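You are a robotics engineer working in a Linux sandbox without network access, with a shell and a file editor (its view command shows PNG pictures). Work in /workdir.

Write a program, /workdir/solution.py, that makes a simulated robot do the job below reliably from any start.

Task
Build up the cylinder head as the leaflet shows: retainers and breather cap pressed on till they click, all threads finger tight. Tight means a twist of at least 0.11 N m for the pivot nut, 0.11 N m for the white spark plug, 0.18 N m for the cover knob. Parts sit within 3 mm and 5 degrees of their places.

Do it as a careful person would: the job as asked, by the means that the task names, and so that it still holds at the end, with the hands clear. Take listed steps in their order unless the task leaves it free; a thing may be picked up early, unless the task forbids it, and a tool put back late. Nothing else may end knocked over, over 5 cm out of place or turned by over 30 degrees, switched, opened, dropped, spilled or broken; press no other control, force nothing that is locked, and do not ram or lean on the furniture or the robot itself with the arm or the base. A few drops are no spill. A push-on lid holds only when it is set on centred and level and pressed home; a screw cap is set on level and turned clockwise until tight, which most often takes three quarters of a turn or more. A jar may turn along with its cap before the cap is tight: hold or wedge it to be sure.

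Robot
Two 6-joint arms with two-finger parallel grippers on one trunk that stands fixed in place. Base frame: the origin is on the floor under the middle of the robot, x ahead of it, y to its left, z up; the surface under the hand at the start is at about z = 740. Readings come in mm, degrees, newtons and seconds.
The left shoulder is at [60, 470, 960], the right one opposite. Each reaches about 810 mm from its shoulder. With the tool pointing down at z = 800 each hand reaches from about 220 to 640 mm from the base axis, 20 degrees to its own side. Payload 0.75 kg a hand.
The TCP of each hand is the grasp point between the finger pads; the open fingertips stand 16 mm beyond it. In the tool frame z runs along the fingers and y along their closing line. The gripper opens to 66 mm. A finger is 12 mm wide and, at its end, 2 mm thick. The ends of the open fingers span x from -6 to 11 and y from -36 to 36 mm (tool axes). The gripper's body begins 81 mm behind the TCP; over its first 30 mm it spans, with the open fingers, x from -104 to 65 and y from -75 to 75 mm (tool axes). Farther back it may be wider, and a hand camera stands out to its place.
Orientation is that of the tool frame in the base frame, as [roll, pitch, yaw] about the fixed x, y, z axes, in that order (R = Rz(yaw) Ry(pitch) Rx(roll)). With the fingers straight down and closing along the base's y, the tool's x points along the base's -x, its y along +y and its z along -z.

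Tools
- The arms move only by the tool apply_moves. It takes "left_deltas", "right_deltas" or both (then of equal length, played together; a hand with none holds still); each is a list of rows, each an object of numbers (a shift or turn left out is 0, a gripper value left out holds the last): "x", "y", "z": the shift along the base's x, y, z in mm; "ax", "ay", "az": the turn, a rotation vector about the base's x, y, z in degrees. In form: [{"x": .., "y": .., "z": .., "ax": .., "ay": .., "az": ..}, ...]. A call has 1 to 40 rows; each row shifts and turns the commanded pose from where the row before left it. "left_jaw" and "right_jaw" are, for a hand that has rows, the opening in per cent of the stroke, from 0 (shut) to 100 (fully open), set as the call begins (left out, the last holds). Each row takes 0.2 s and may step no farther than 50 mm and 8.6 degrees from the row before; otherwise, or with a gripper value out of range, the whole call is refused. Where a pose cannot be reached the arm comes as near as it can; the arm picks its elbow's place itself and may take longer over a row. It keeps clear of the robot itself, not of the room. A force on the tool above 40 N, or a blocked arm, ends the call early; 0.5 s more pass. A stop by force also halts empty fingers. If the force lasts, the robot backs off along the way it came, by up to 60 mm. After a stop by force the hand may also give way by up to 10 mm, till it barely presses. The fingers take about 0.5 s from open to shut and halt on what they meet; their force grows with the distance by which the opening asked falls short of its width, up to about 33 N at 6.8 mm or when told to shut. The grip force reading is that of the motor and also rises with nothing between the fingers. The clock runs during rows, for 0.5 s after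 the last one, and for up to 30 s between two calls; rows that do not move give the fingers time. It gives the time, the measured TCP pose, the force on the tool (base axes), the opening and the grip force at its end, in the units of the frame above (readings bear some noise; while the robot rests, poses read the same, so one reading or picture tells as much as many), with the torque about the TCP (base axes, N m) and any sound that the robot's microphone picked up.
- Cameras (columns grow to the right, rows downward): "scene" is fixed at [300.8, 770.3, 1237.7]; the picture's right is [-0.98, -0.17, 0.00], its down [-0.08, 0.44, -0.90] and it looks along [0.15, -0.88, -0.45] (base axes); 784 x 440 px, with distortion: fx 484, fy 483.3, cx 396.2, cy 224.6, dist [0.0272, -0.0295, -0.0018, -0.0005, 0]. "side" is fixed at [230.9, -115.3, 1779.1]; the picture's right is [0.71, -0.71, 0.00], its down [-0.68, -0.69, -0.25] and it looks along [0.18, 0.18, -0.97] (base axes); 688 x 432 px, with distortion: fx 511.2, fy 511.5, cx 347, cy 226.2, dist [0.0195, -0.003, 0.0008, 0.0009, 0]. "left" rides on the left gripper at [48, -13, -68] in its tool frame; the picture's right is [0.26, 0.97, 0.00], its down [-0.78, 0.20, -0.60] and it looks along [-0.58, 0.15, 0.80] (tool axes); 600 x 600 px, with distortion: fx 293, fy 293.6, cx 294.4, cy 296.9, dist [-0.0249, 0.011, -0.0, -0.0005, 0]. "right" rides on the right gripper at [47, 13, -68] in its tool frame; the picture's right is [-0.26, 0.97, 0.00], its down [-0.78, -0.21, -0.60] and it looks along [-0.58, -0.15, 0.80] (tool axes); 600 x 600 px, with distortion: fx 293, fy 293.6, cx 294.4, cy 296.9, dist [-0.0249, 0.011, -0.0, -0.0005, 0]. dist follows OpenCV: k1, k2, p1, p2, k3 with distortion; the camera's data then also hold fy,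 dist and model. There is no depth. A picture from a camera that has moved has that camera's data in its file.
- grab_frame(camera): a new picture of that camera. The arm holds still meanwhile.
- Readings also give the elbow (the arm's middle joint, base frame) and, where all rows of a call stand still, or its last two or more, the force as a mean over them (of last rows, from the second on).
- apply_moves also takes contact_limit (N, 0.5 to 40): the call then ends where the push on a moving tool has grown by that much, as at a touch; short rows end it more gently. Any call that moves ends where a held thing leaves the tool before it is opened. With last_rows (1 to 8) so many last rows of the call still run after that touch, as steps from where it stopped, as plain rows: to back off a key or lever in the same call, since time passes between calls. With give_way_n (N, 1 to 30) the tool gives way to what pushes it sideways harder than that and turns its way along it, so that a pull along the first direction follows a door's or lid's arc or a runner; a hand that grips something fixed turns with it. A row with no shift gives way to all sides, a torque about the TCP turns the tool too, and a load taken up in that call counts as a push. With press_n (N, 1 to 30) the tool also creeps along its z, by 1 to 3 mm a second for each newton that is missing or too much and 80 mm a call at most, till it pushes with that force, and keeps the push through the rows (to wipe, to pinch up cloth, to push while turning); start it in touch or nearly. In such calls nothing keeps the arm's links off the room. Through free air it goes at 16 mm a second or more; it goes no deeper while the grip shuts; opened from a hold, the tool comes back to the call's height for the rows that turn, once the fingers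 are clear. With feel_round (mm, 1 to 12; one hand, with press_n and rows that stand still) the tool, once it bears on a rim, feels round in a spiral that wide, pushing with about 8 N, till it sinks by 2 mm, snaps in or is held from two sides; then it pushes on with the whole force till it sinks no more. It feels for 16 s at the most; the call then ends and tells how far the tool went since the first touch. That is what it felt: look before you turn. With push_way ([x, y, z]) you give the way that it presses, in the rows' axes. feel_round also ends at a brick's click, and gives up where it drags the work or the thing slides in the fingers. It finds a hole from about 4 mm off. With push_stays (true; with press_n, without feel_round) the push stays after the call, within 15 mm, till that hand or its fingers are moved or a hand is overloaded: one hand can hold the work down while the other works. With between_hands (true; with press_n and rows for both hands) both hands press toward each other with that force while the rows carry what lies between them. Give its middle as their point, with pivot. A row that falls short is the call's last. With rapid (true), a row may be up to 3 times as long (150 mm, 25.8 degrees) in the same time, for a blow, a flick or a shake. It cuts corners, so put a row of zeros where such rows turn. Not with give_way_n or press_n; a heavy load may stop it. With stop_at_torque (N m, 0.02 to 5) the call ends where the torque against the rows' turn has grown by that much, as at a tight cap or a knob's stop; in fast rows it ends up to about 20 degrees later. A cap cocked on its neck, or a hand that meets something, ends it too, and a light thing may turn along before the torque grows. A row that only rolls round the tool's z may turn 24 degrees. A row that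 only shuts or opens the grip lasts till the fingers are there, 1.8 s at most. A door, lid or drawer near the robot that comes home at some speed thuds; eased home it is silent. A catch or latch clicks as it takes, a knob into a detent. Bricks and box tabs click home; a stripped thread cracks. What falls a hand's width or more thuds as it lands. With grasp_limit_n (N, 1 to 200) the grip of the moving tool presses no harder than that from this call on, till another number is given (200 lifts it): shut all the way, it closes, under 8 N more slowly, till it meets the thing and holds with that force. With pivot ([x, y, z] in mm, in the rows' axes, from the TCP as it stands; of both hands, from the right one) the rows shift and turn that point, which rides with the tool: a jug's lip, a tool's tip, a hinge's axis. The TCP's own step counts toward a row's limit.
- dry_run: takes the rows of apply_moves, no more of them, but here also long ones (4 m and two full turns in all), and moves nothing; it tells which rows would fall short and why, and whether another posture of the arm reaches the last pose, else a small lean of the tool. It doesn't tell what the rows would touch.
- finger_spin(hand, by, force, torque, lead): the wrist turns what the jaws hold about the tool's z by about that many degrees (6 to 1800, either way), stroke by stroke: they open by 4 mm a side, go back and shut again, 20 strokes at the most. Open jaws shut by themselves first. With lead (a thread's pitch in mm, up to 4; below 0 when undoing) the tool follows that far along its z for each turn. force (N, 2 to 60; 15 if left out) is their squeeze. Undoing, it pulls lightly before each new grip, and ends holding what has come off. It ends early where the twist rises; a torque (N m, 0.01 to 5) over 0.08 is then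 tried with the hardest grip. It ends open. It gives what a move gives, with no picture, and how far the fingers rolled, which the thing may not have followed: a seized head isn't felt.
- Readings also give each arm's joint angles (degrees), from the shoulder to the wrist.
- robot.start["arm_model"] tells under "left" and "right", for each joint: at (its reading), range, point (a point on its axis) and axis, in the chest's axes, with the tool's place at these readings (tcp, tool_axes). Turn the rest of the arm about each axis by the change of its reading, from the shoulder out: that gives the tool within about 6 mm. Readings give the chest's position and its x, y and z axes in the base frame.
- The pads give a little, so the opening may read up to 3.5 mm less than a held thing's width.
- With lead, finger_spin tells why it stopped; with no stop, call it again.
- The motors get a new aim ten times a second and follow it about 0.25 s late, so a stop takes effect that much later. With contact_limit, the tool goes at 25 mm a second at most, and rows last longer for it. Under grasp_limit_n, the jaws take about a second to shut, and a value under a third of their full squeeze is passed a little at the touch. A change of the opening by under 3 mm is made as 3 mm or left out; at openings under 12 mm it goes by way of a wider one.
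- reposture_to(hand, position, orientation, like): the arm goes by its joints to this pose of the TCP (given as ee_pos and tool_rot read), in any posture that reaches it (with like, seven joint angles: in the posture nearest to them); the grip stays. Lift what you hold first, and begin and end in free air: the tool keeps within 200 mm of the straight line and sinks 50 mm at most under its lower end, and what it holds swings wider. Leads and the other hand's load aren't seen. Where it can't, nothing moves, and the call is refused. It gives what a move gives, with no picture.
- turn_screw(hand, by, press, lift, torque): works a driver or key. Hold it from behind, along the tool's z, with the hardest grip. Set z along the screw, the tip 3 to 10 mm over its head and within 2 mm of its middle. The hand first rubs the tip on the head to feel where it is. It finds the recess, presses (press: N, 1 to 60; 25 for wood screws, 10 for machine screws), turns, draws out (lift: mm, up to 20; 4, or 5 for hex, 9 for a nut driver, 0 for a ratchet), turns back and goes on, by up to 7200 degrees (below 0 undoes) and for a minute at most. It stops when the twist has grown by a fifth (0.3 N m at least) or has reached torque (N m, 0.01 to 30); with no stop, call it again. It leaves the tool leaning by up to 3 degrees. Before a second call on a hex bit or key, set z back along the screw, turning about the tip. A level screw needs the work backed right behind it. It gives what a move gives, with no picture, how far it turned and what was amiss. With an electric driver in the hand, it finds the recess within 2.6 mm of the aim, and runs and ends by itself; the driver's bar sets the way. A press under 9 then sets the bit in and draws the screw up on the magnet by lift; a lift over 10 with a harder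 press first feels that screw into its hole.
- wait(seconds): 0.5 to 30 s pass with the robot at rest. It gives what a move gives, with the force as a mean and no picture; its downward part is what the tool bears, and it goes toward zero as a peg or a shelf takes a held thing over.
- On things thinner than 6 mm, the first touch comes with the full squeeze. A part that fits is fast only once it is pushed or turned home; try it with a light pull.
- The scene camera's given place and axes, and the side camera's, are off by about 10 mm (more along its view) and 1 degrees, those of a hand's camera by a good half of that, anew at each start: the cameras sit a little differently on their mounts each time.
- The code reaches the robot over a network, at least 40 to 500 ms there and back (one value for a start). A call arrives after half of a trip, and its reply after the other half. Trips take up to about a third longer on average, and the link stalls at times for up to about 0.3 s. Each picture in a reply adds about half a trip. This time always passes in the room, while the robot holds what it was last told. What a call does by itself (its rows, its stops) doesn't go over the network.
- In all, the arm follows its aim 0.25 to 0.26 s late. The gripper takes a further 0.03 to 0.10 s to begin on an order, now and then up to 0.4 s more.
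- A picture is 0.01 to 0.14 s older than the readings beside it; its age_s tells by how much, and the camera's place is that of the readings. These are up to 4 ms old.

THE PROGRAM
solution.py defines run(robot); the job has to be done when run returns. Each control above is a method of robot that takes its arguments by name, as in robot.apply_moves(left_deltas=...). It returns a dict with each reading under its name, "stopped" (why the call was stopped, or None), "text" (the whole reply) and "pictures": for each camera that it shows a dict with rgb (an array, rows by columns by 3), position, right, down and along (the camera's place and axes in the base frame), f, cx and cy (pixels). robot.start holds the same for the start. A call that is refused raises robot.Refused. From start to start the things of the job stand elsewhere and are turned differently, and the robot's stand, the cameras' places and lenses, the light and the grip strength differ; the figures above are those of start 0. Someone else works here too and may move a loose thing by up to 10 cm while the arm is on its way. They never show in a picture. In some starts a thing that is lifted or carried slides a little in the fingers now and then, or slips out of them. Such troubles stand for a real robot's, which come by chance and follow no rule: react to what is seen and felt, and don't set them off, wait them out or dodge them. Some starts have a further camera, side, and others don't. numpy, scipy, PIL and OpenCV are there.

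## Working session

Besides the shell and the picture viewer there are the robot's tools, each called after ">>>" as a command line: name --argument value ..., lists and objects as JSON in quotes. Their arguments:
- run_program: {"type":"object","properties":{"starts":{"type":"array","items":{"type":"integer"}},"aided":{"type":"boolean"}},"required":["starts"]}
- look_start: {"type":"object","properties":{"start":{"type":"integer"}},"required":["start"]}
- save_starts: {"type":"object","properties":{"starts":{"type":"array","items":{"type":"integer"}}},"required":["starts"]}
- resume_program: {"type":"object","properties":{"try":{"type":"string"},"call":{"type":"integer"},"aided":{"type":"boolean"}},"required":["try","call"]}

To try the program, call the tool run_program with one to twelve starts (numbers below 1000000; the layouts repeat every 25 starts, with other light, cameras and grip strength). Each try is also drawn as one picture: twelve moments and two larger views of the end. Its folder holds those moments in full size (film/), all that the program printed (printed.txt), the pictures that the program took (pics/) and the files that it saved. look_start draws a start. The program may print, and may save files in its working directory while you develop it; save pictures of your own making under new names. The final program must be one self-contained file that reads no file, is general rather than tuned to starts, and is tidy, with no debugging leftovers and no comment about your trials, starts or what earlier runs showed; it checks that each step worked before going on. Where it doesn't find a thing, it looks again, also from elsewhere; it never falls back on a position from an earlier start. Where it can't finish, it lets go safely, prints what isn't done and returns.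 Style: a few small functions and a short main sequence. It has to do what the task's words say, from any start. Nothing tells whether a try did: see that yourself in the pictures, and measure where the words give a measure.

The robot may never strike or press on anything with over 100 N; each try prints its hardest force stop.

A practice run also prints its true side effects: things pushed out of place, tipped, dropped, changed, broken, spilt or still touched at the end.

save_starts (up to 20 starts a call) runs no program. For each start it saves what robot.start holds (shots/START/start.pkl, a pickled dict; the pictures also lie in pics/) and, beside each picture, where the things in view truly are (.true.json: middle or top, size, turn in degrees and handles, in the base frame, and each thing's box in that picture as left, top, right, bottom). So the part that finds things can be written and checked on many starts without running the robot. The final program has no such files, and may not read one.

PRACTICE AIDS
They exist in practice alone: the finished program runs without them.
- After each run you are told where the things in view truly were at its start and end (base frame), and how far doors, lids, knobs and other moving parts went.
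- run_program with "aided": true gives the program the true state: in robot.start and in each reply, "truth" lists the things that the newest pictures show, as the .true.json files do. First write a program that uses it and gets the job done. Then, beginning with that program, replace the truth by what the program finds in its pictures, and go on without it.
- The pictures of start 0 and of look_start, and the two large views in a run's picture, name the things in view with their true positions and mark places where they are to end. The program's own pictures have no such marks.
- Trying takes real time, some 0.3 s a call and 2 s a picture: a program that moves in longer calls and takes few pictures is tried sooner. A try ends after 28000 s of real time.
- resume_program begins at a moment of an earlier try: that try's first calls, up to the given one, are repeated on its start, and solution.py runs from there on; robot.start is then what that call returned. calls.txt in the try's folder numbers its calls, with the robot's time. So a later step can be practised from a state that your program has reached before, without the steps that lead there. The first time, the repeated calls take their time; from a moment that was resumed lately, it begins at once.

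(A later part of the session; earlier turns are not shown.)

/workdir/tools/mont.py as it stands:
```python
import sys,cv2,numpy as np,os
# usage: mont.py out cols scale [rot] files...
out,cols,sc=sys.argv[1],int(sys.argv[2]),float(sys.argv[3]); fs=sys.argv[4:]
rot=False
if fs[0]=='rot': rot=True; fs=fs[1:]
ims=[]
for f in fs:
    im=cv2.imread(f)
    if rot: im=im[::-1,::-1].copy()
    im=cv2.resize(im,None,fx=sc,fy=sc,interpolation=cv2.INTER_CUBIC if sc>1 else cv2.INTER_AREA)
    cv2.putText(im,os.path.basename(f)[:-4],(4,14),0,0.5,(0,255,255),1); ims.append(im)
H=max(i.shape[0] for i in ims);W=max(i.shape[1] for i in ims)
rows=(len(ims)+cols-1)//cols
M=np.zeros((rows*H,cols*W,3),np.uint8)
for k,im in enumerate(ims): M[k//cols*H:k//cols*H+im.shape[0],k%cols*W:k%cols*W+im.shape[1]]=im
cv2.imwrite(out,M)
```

View /workdir/v/a.png

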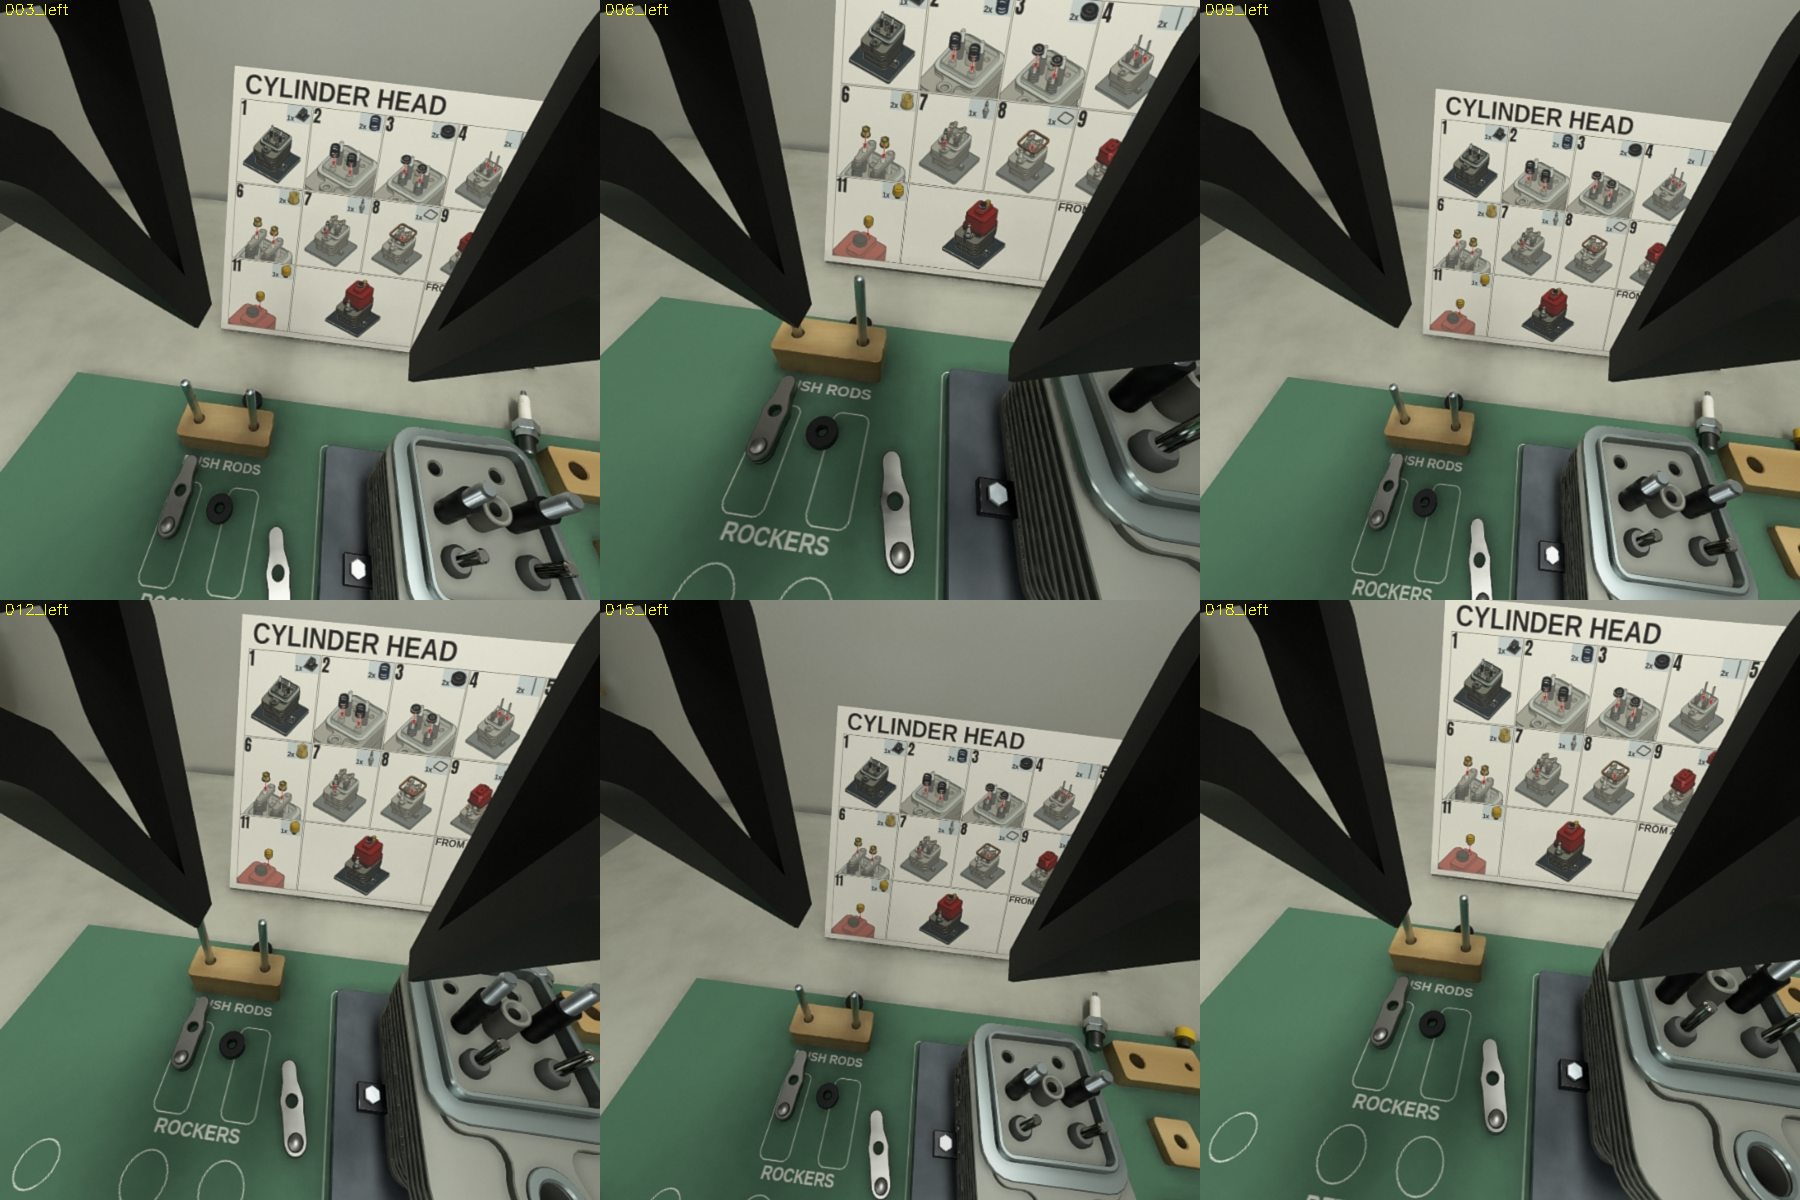

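```bash
cd /workdir; ls runs/004_start11/pics/*.png | xargs -n1 basename | tr '\n' ' '; F=($(ls runs/004_start11/pics/*.png | tail -n +5)); python3 tools/mont.py v/a.png 3 1.1 rot ${F[3]} ${F[2]} ${F[0]} ${F[4]} ${F[6]} ${F[8]}
```

```text
000_left.png 000_right.png 000_scene.png 000_side.png 005_right.png 007_right.png 009_right.png 011_right.png 014_right.png 016_right.png 018_right.png 021_right.png 023_right.png 025_right.png 029_right.png 031_right.png 034_right.png 036_right.png 038_right.png 041_right.png 044_right.png 046_right.png 048_right.png 051_right.png 054_right.png 056_right.png 060_right.png 062_right.png 064_right.png 067_right.png 069_right.png 071_right.png 074_right.png 076_right.png 078_right.png 081_right.png 083_right.png 085_right.png 089_left.png 091_left.png 094_left.png 096_left.png 098_left.png 101_left.png 103_left.png 105_left.png 108_left.png 110_left.png 112_left.png 115_left.png 
```

View /workdir/v/a.png

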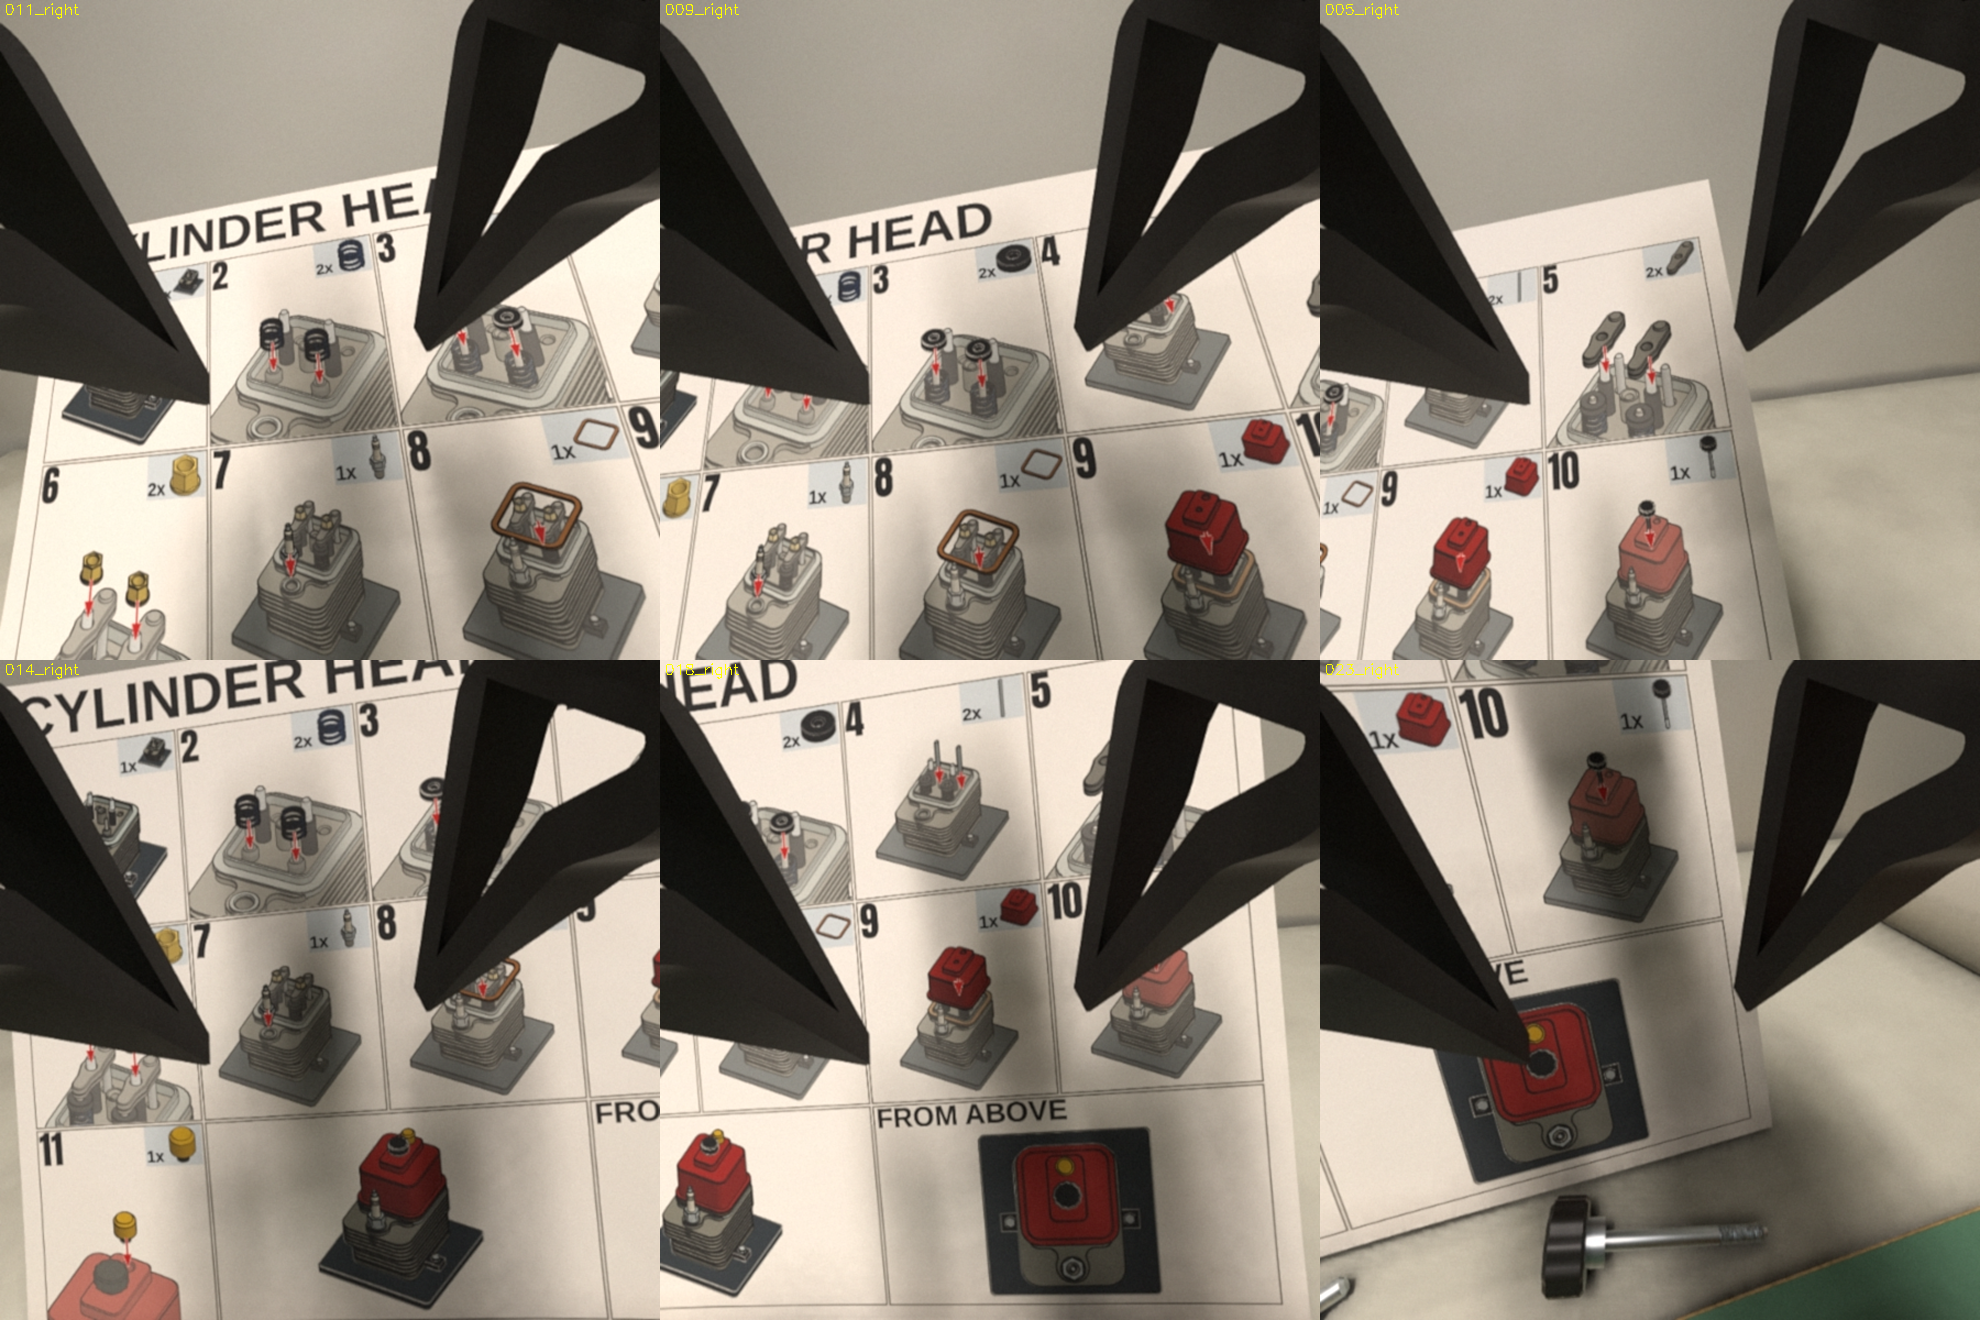

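```bash
cd /workdir; P=runs/004_start11/pics; python3 tools/mont.py v/a.png 3 1.1 rot $P/0{29,31,34,36,38,44}_right.png; python3 tools/mont.py v/b.png 3 1.1 rot $P/0{46,48,51,54,56,60}_right.png
```

```text
(no output)
```

View /workdir/v/a.png

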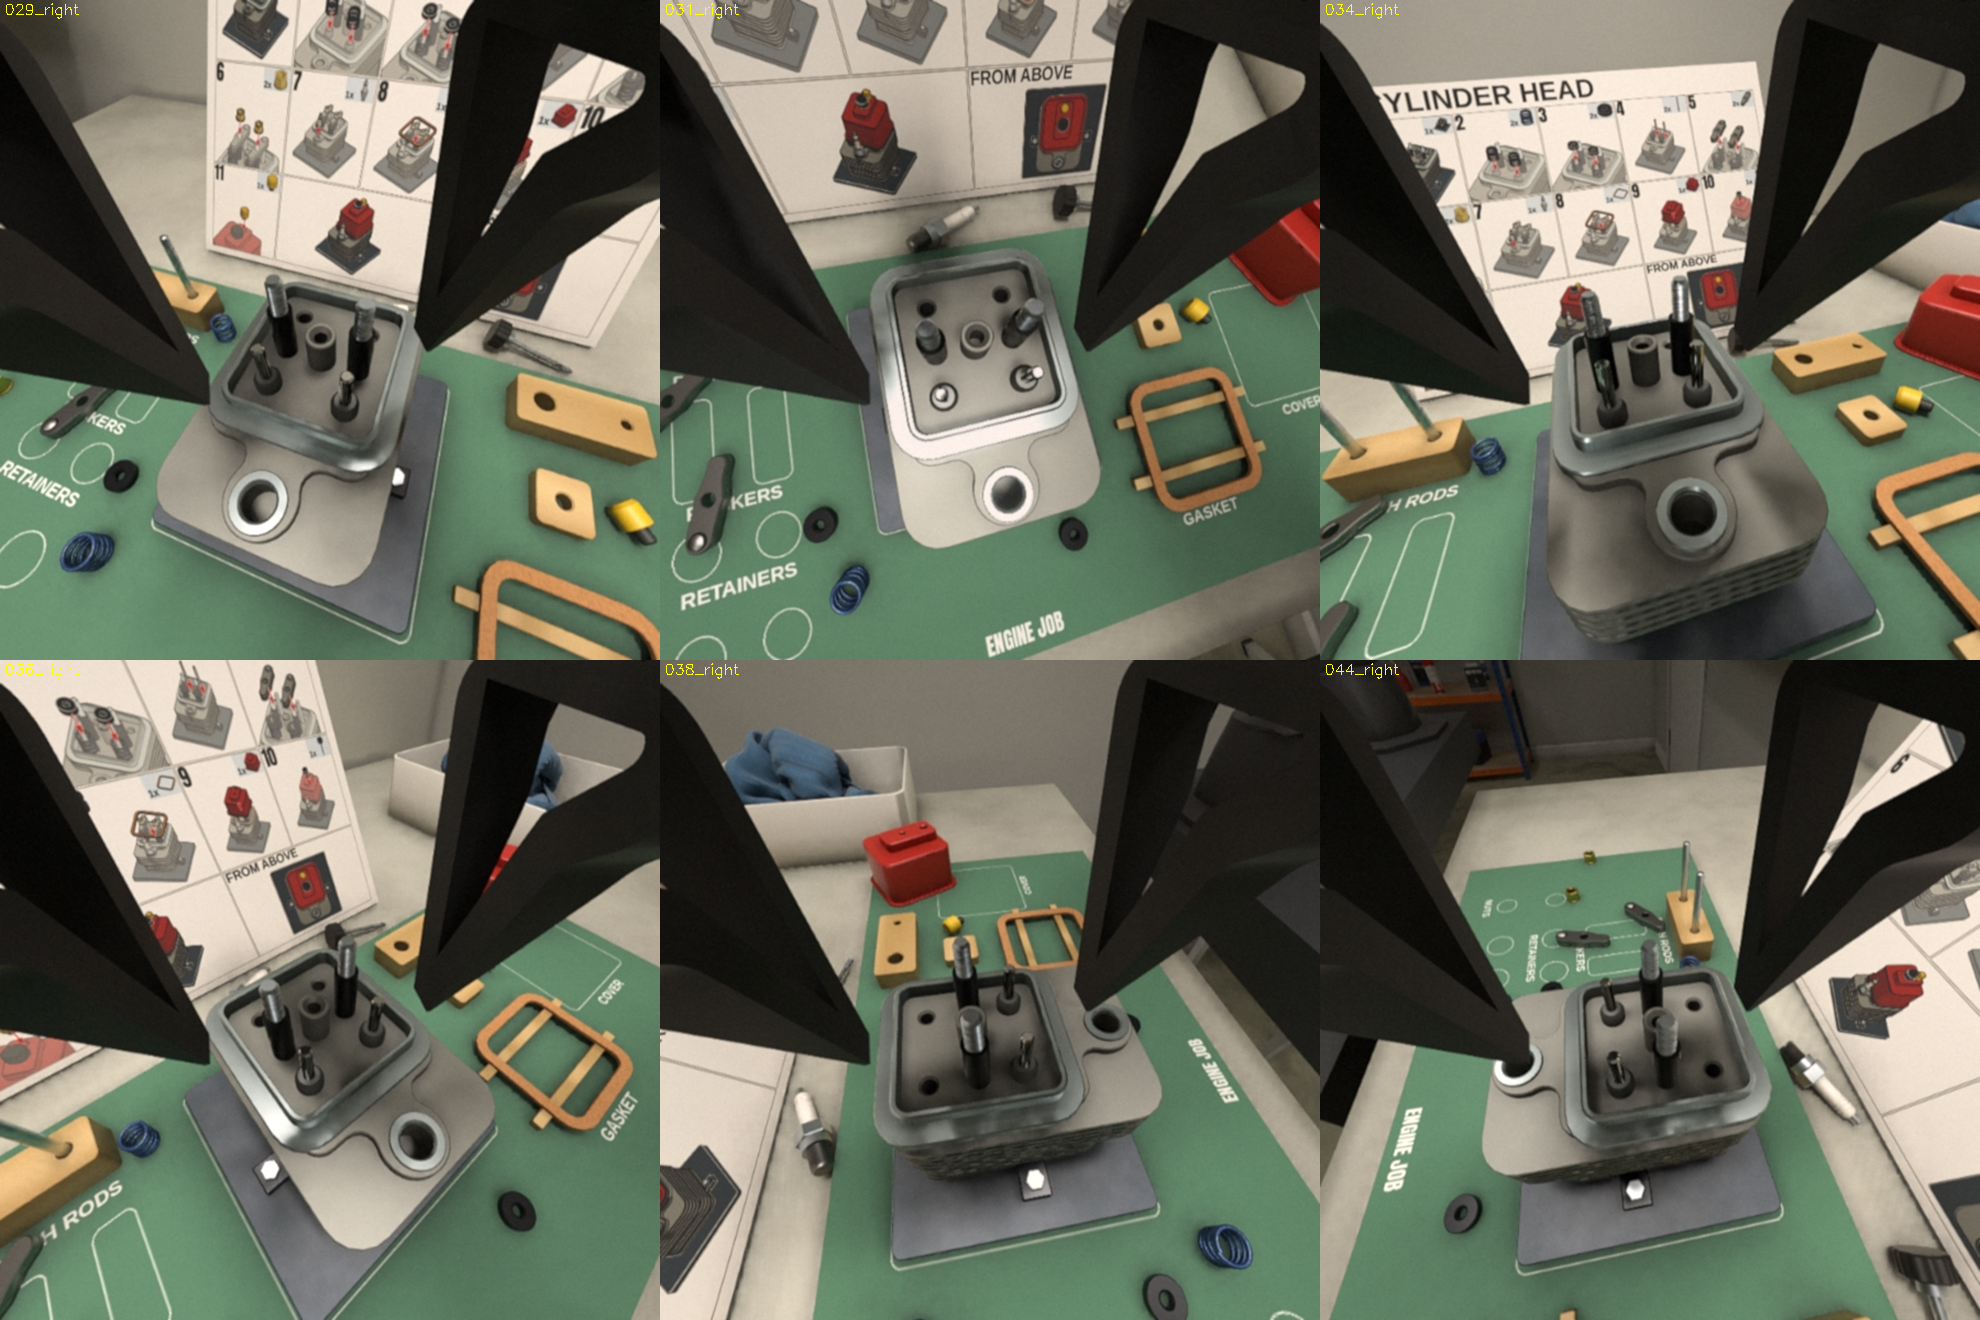

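View /workdir/v/b.png

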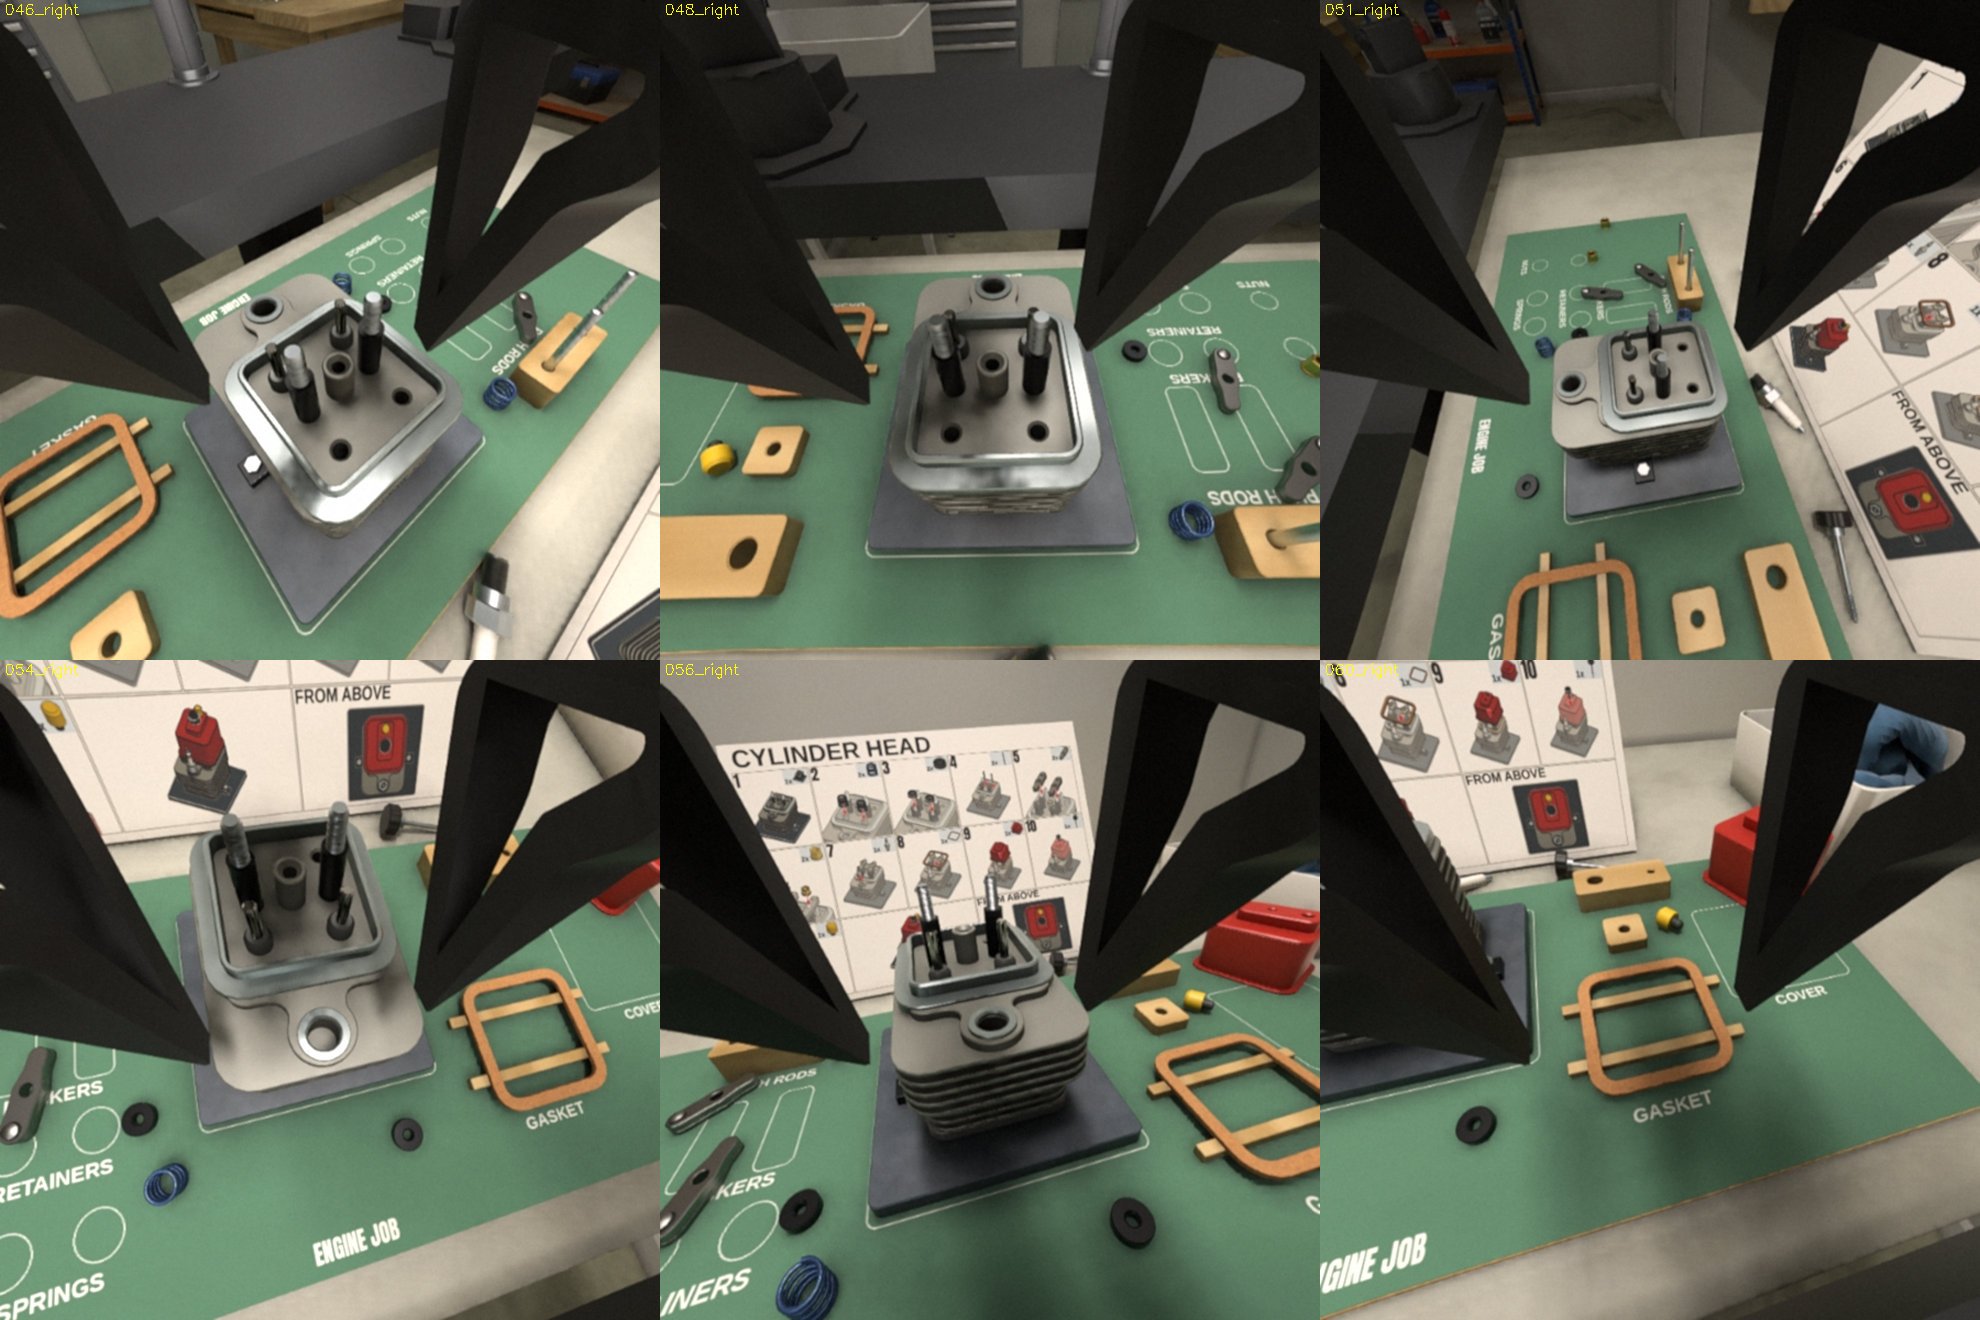

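```bash
cd /workdir; P=runs/004_start11/pics; python3 tools/mont.py v/a.png 3 1.1 rot $P/0{64,67,69,74,78,85}_right.png; python3 tools/mont.py v/b.png 3 1.1 rot $P/{094,096,098,103,105,112}_left.png
```

```text
(no output)
```

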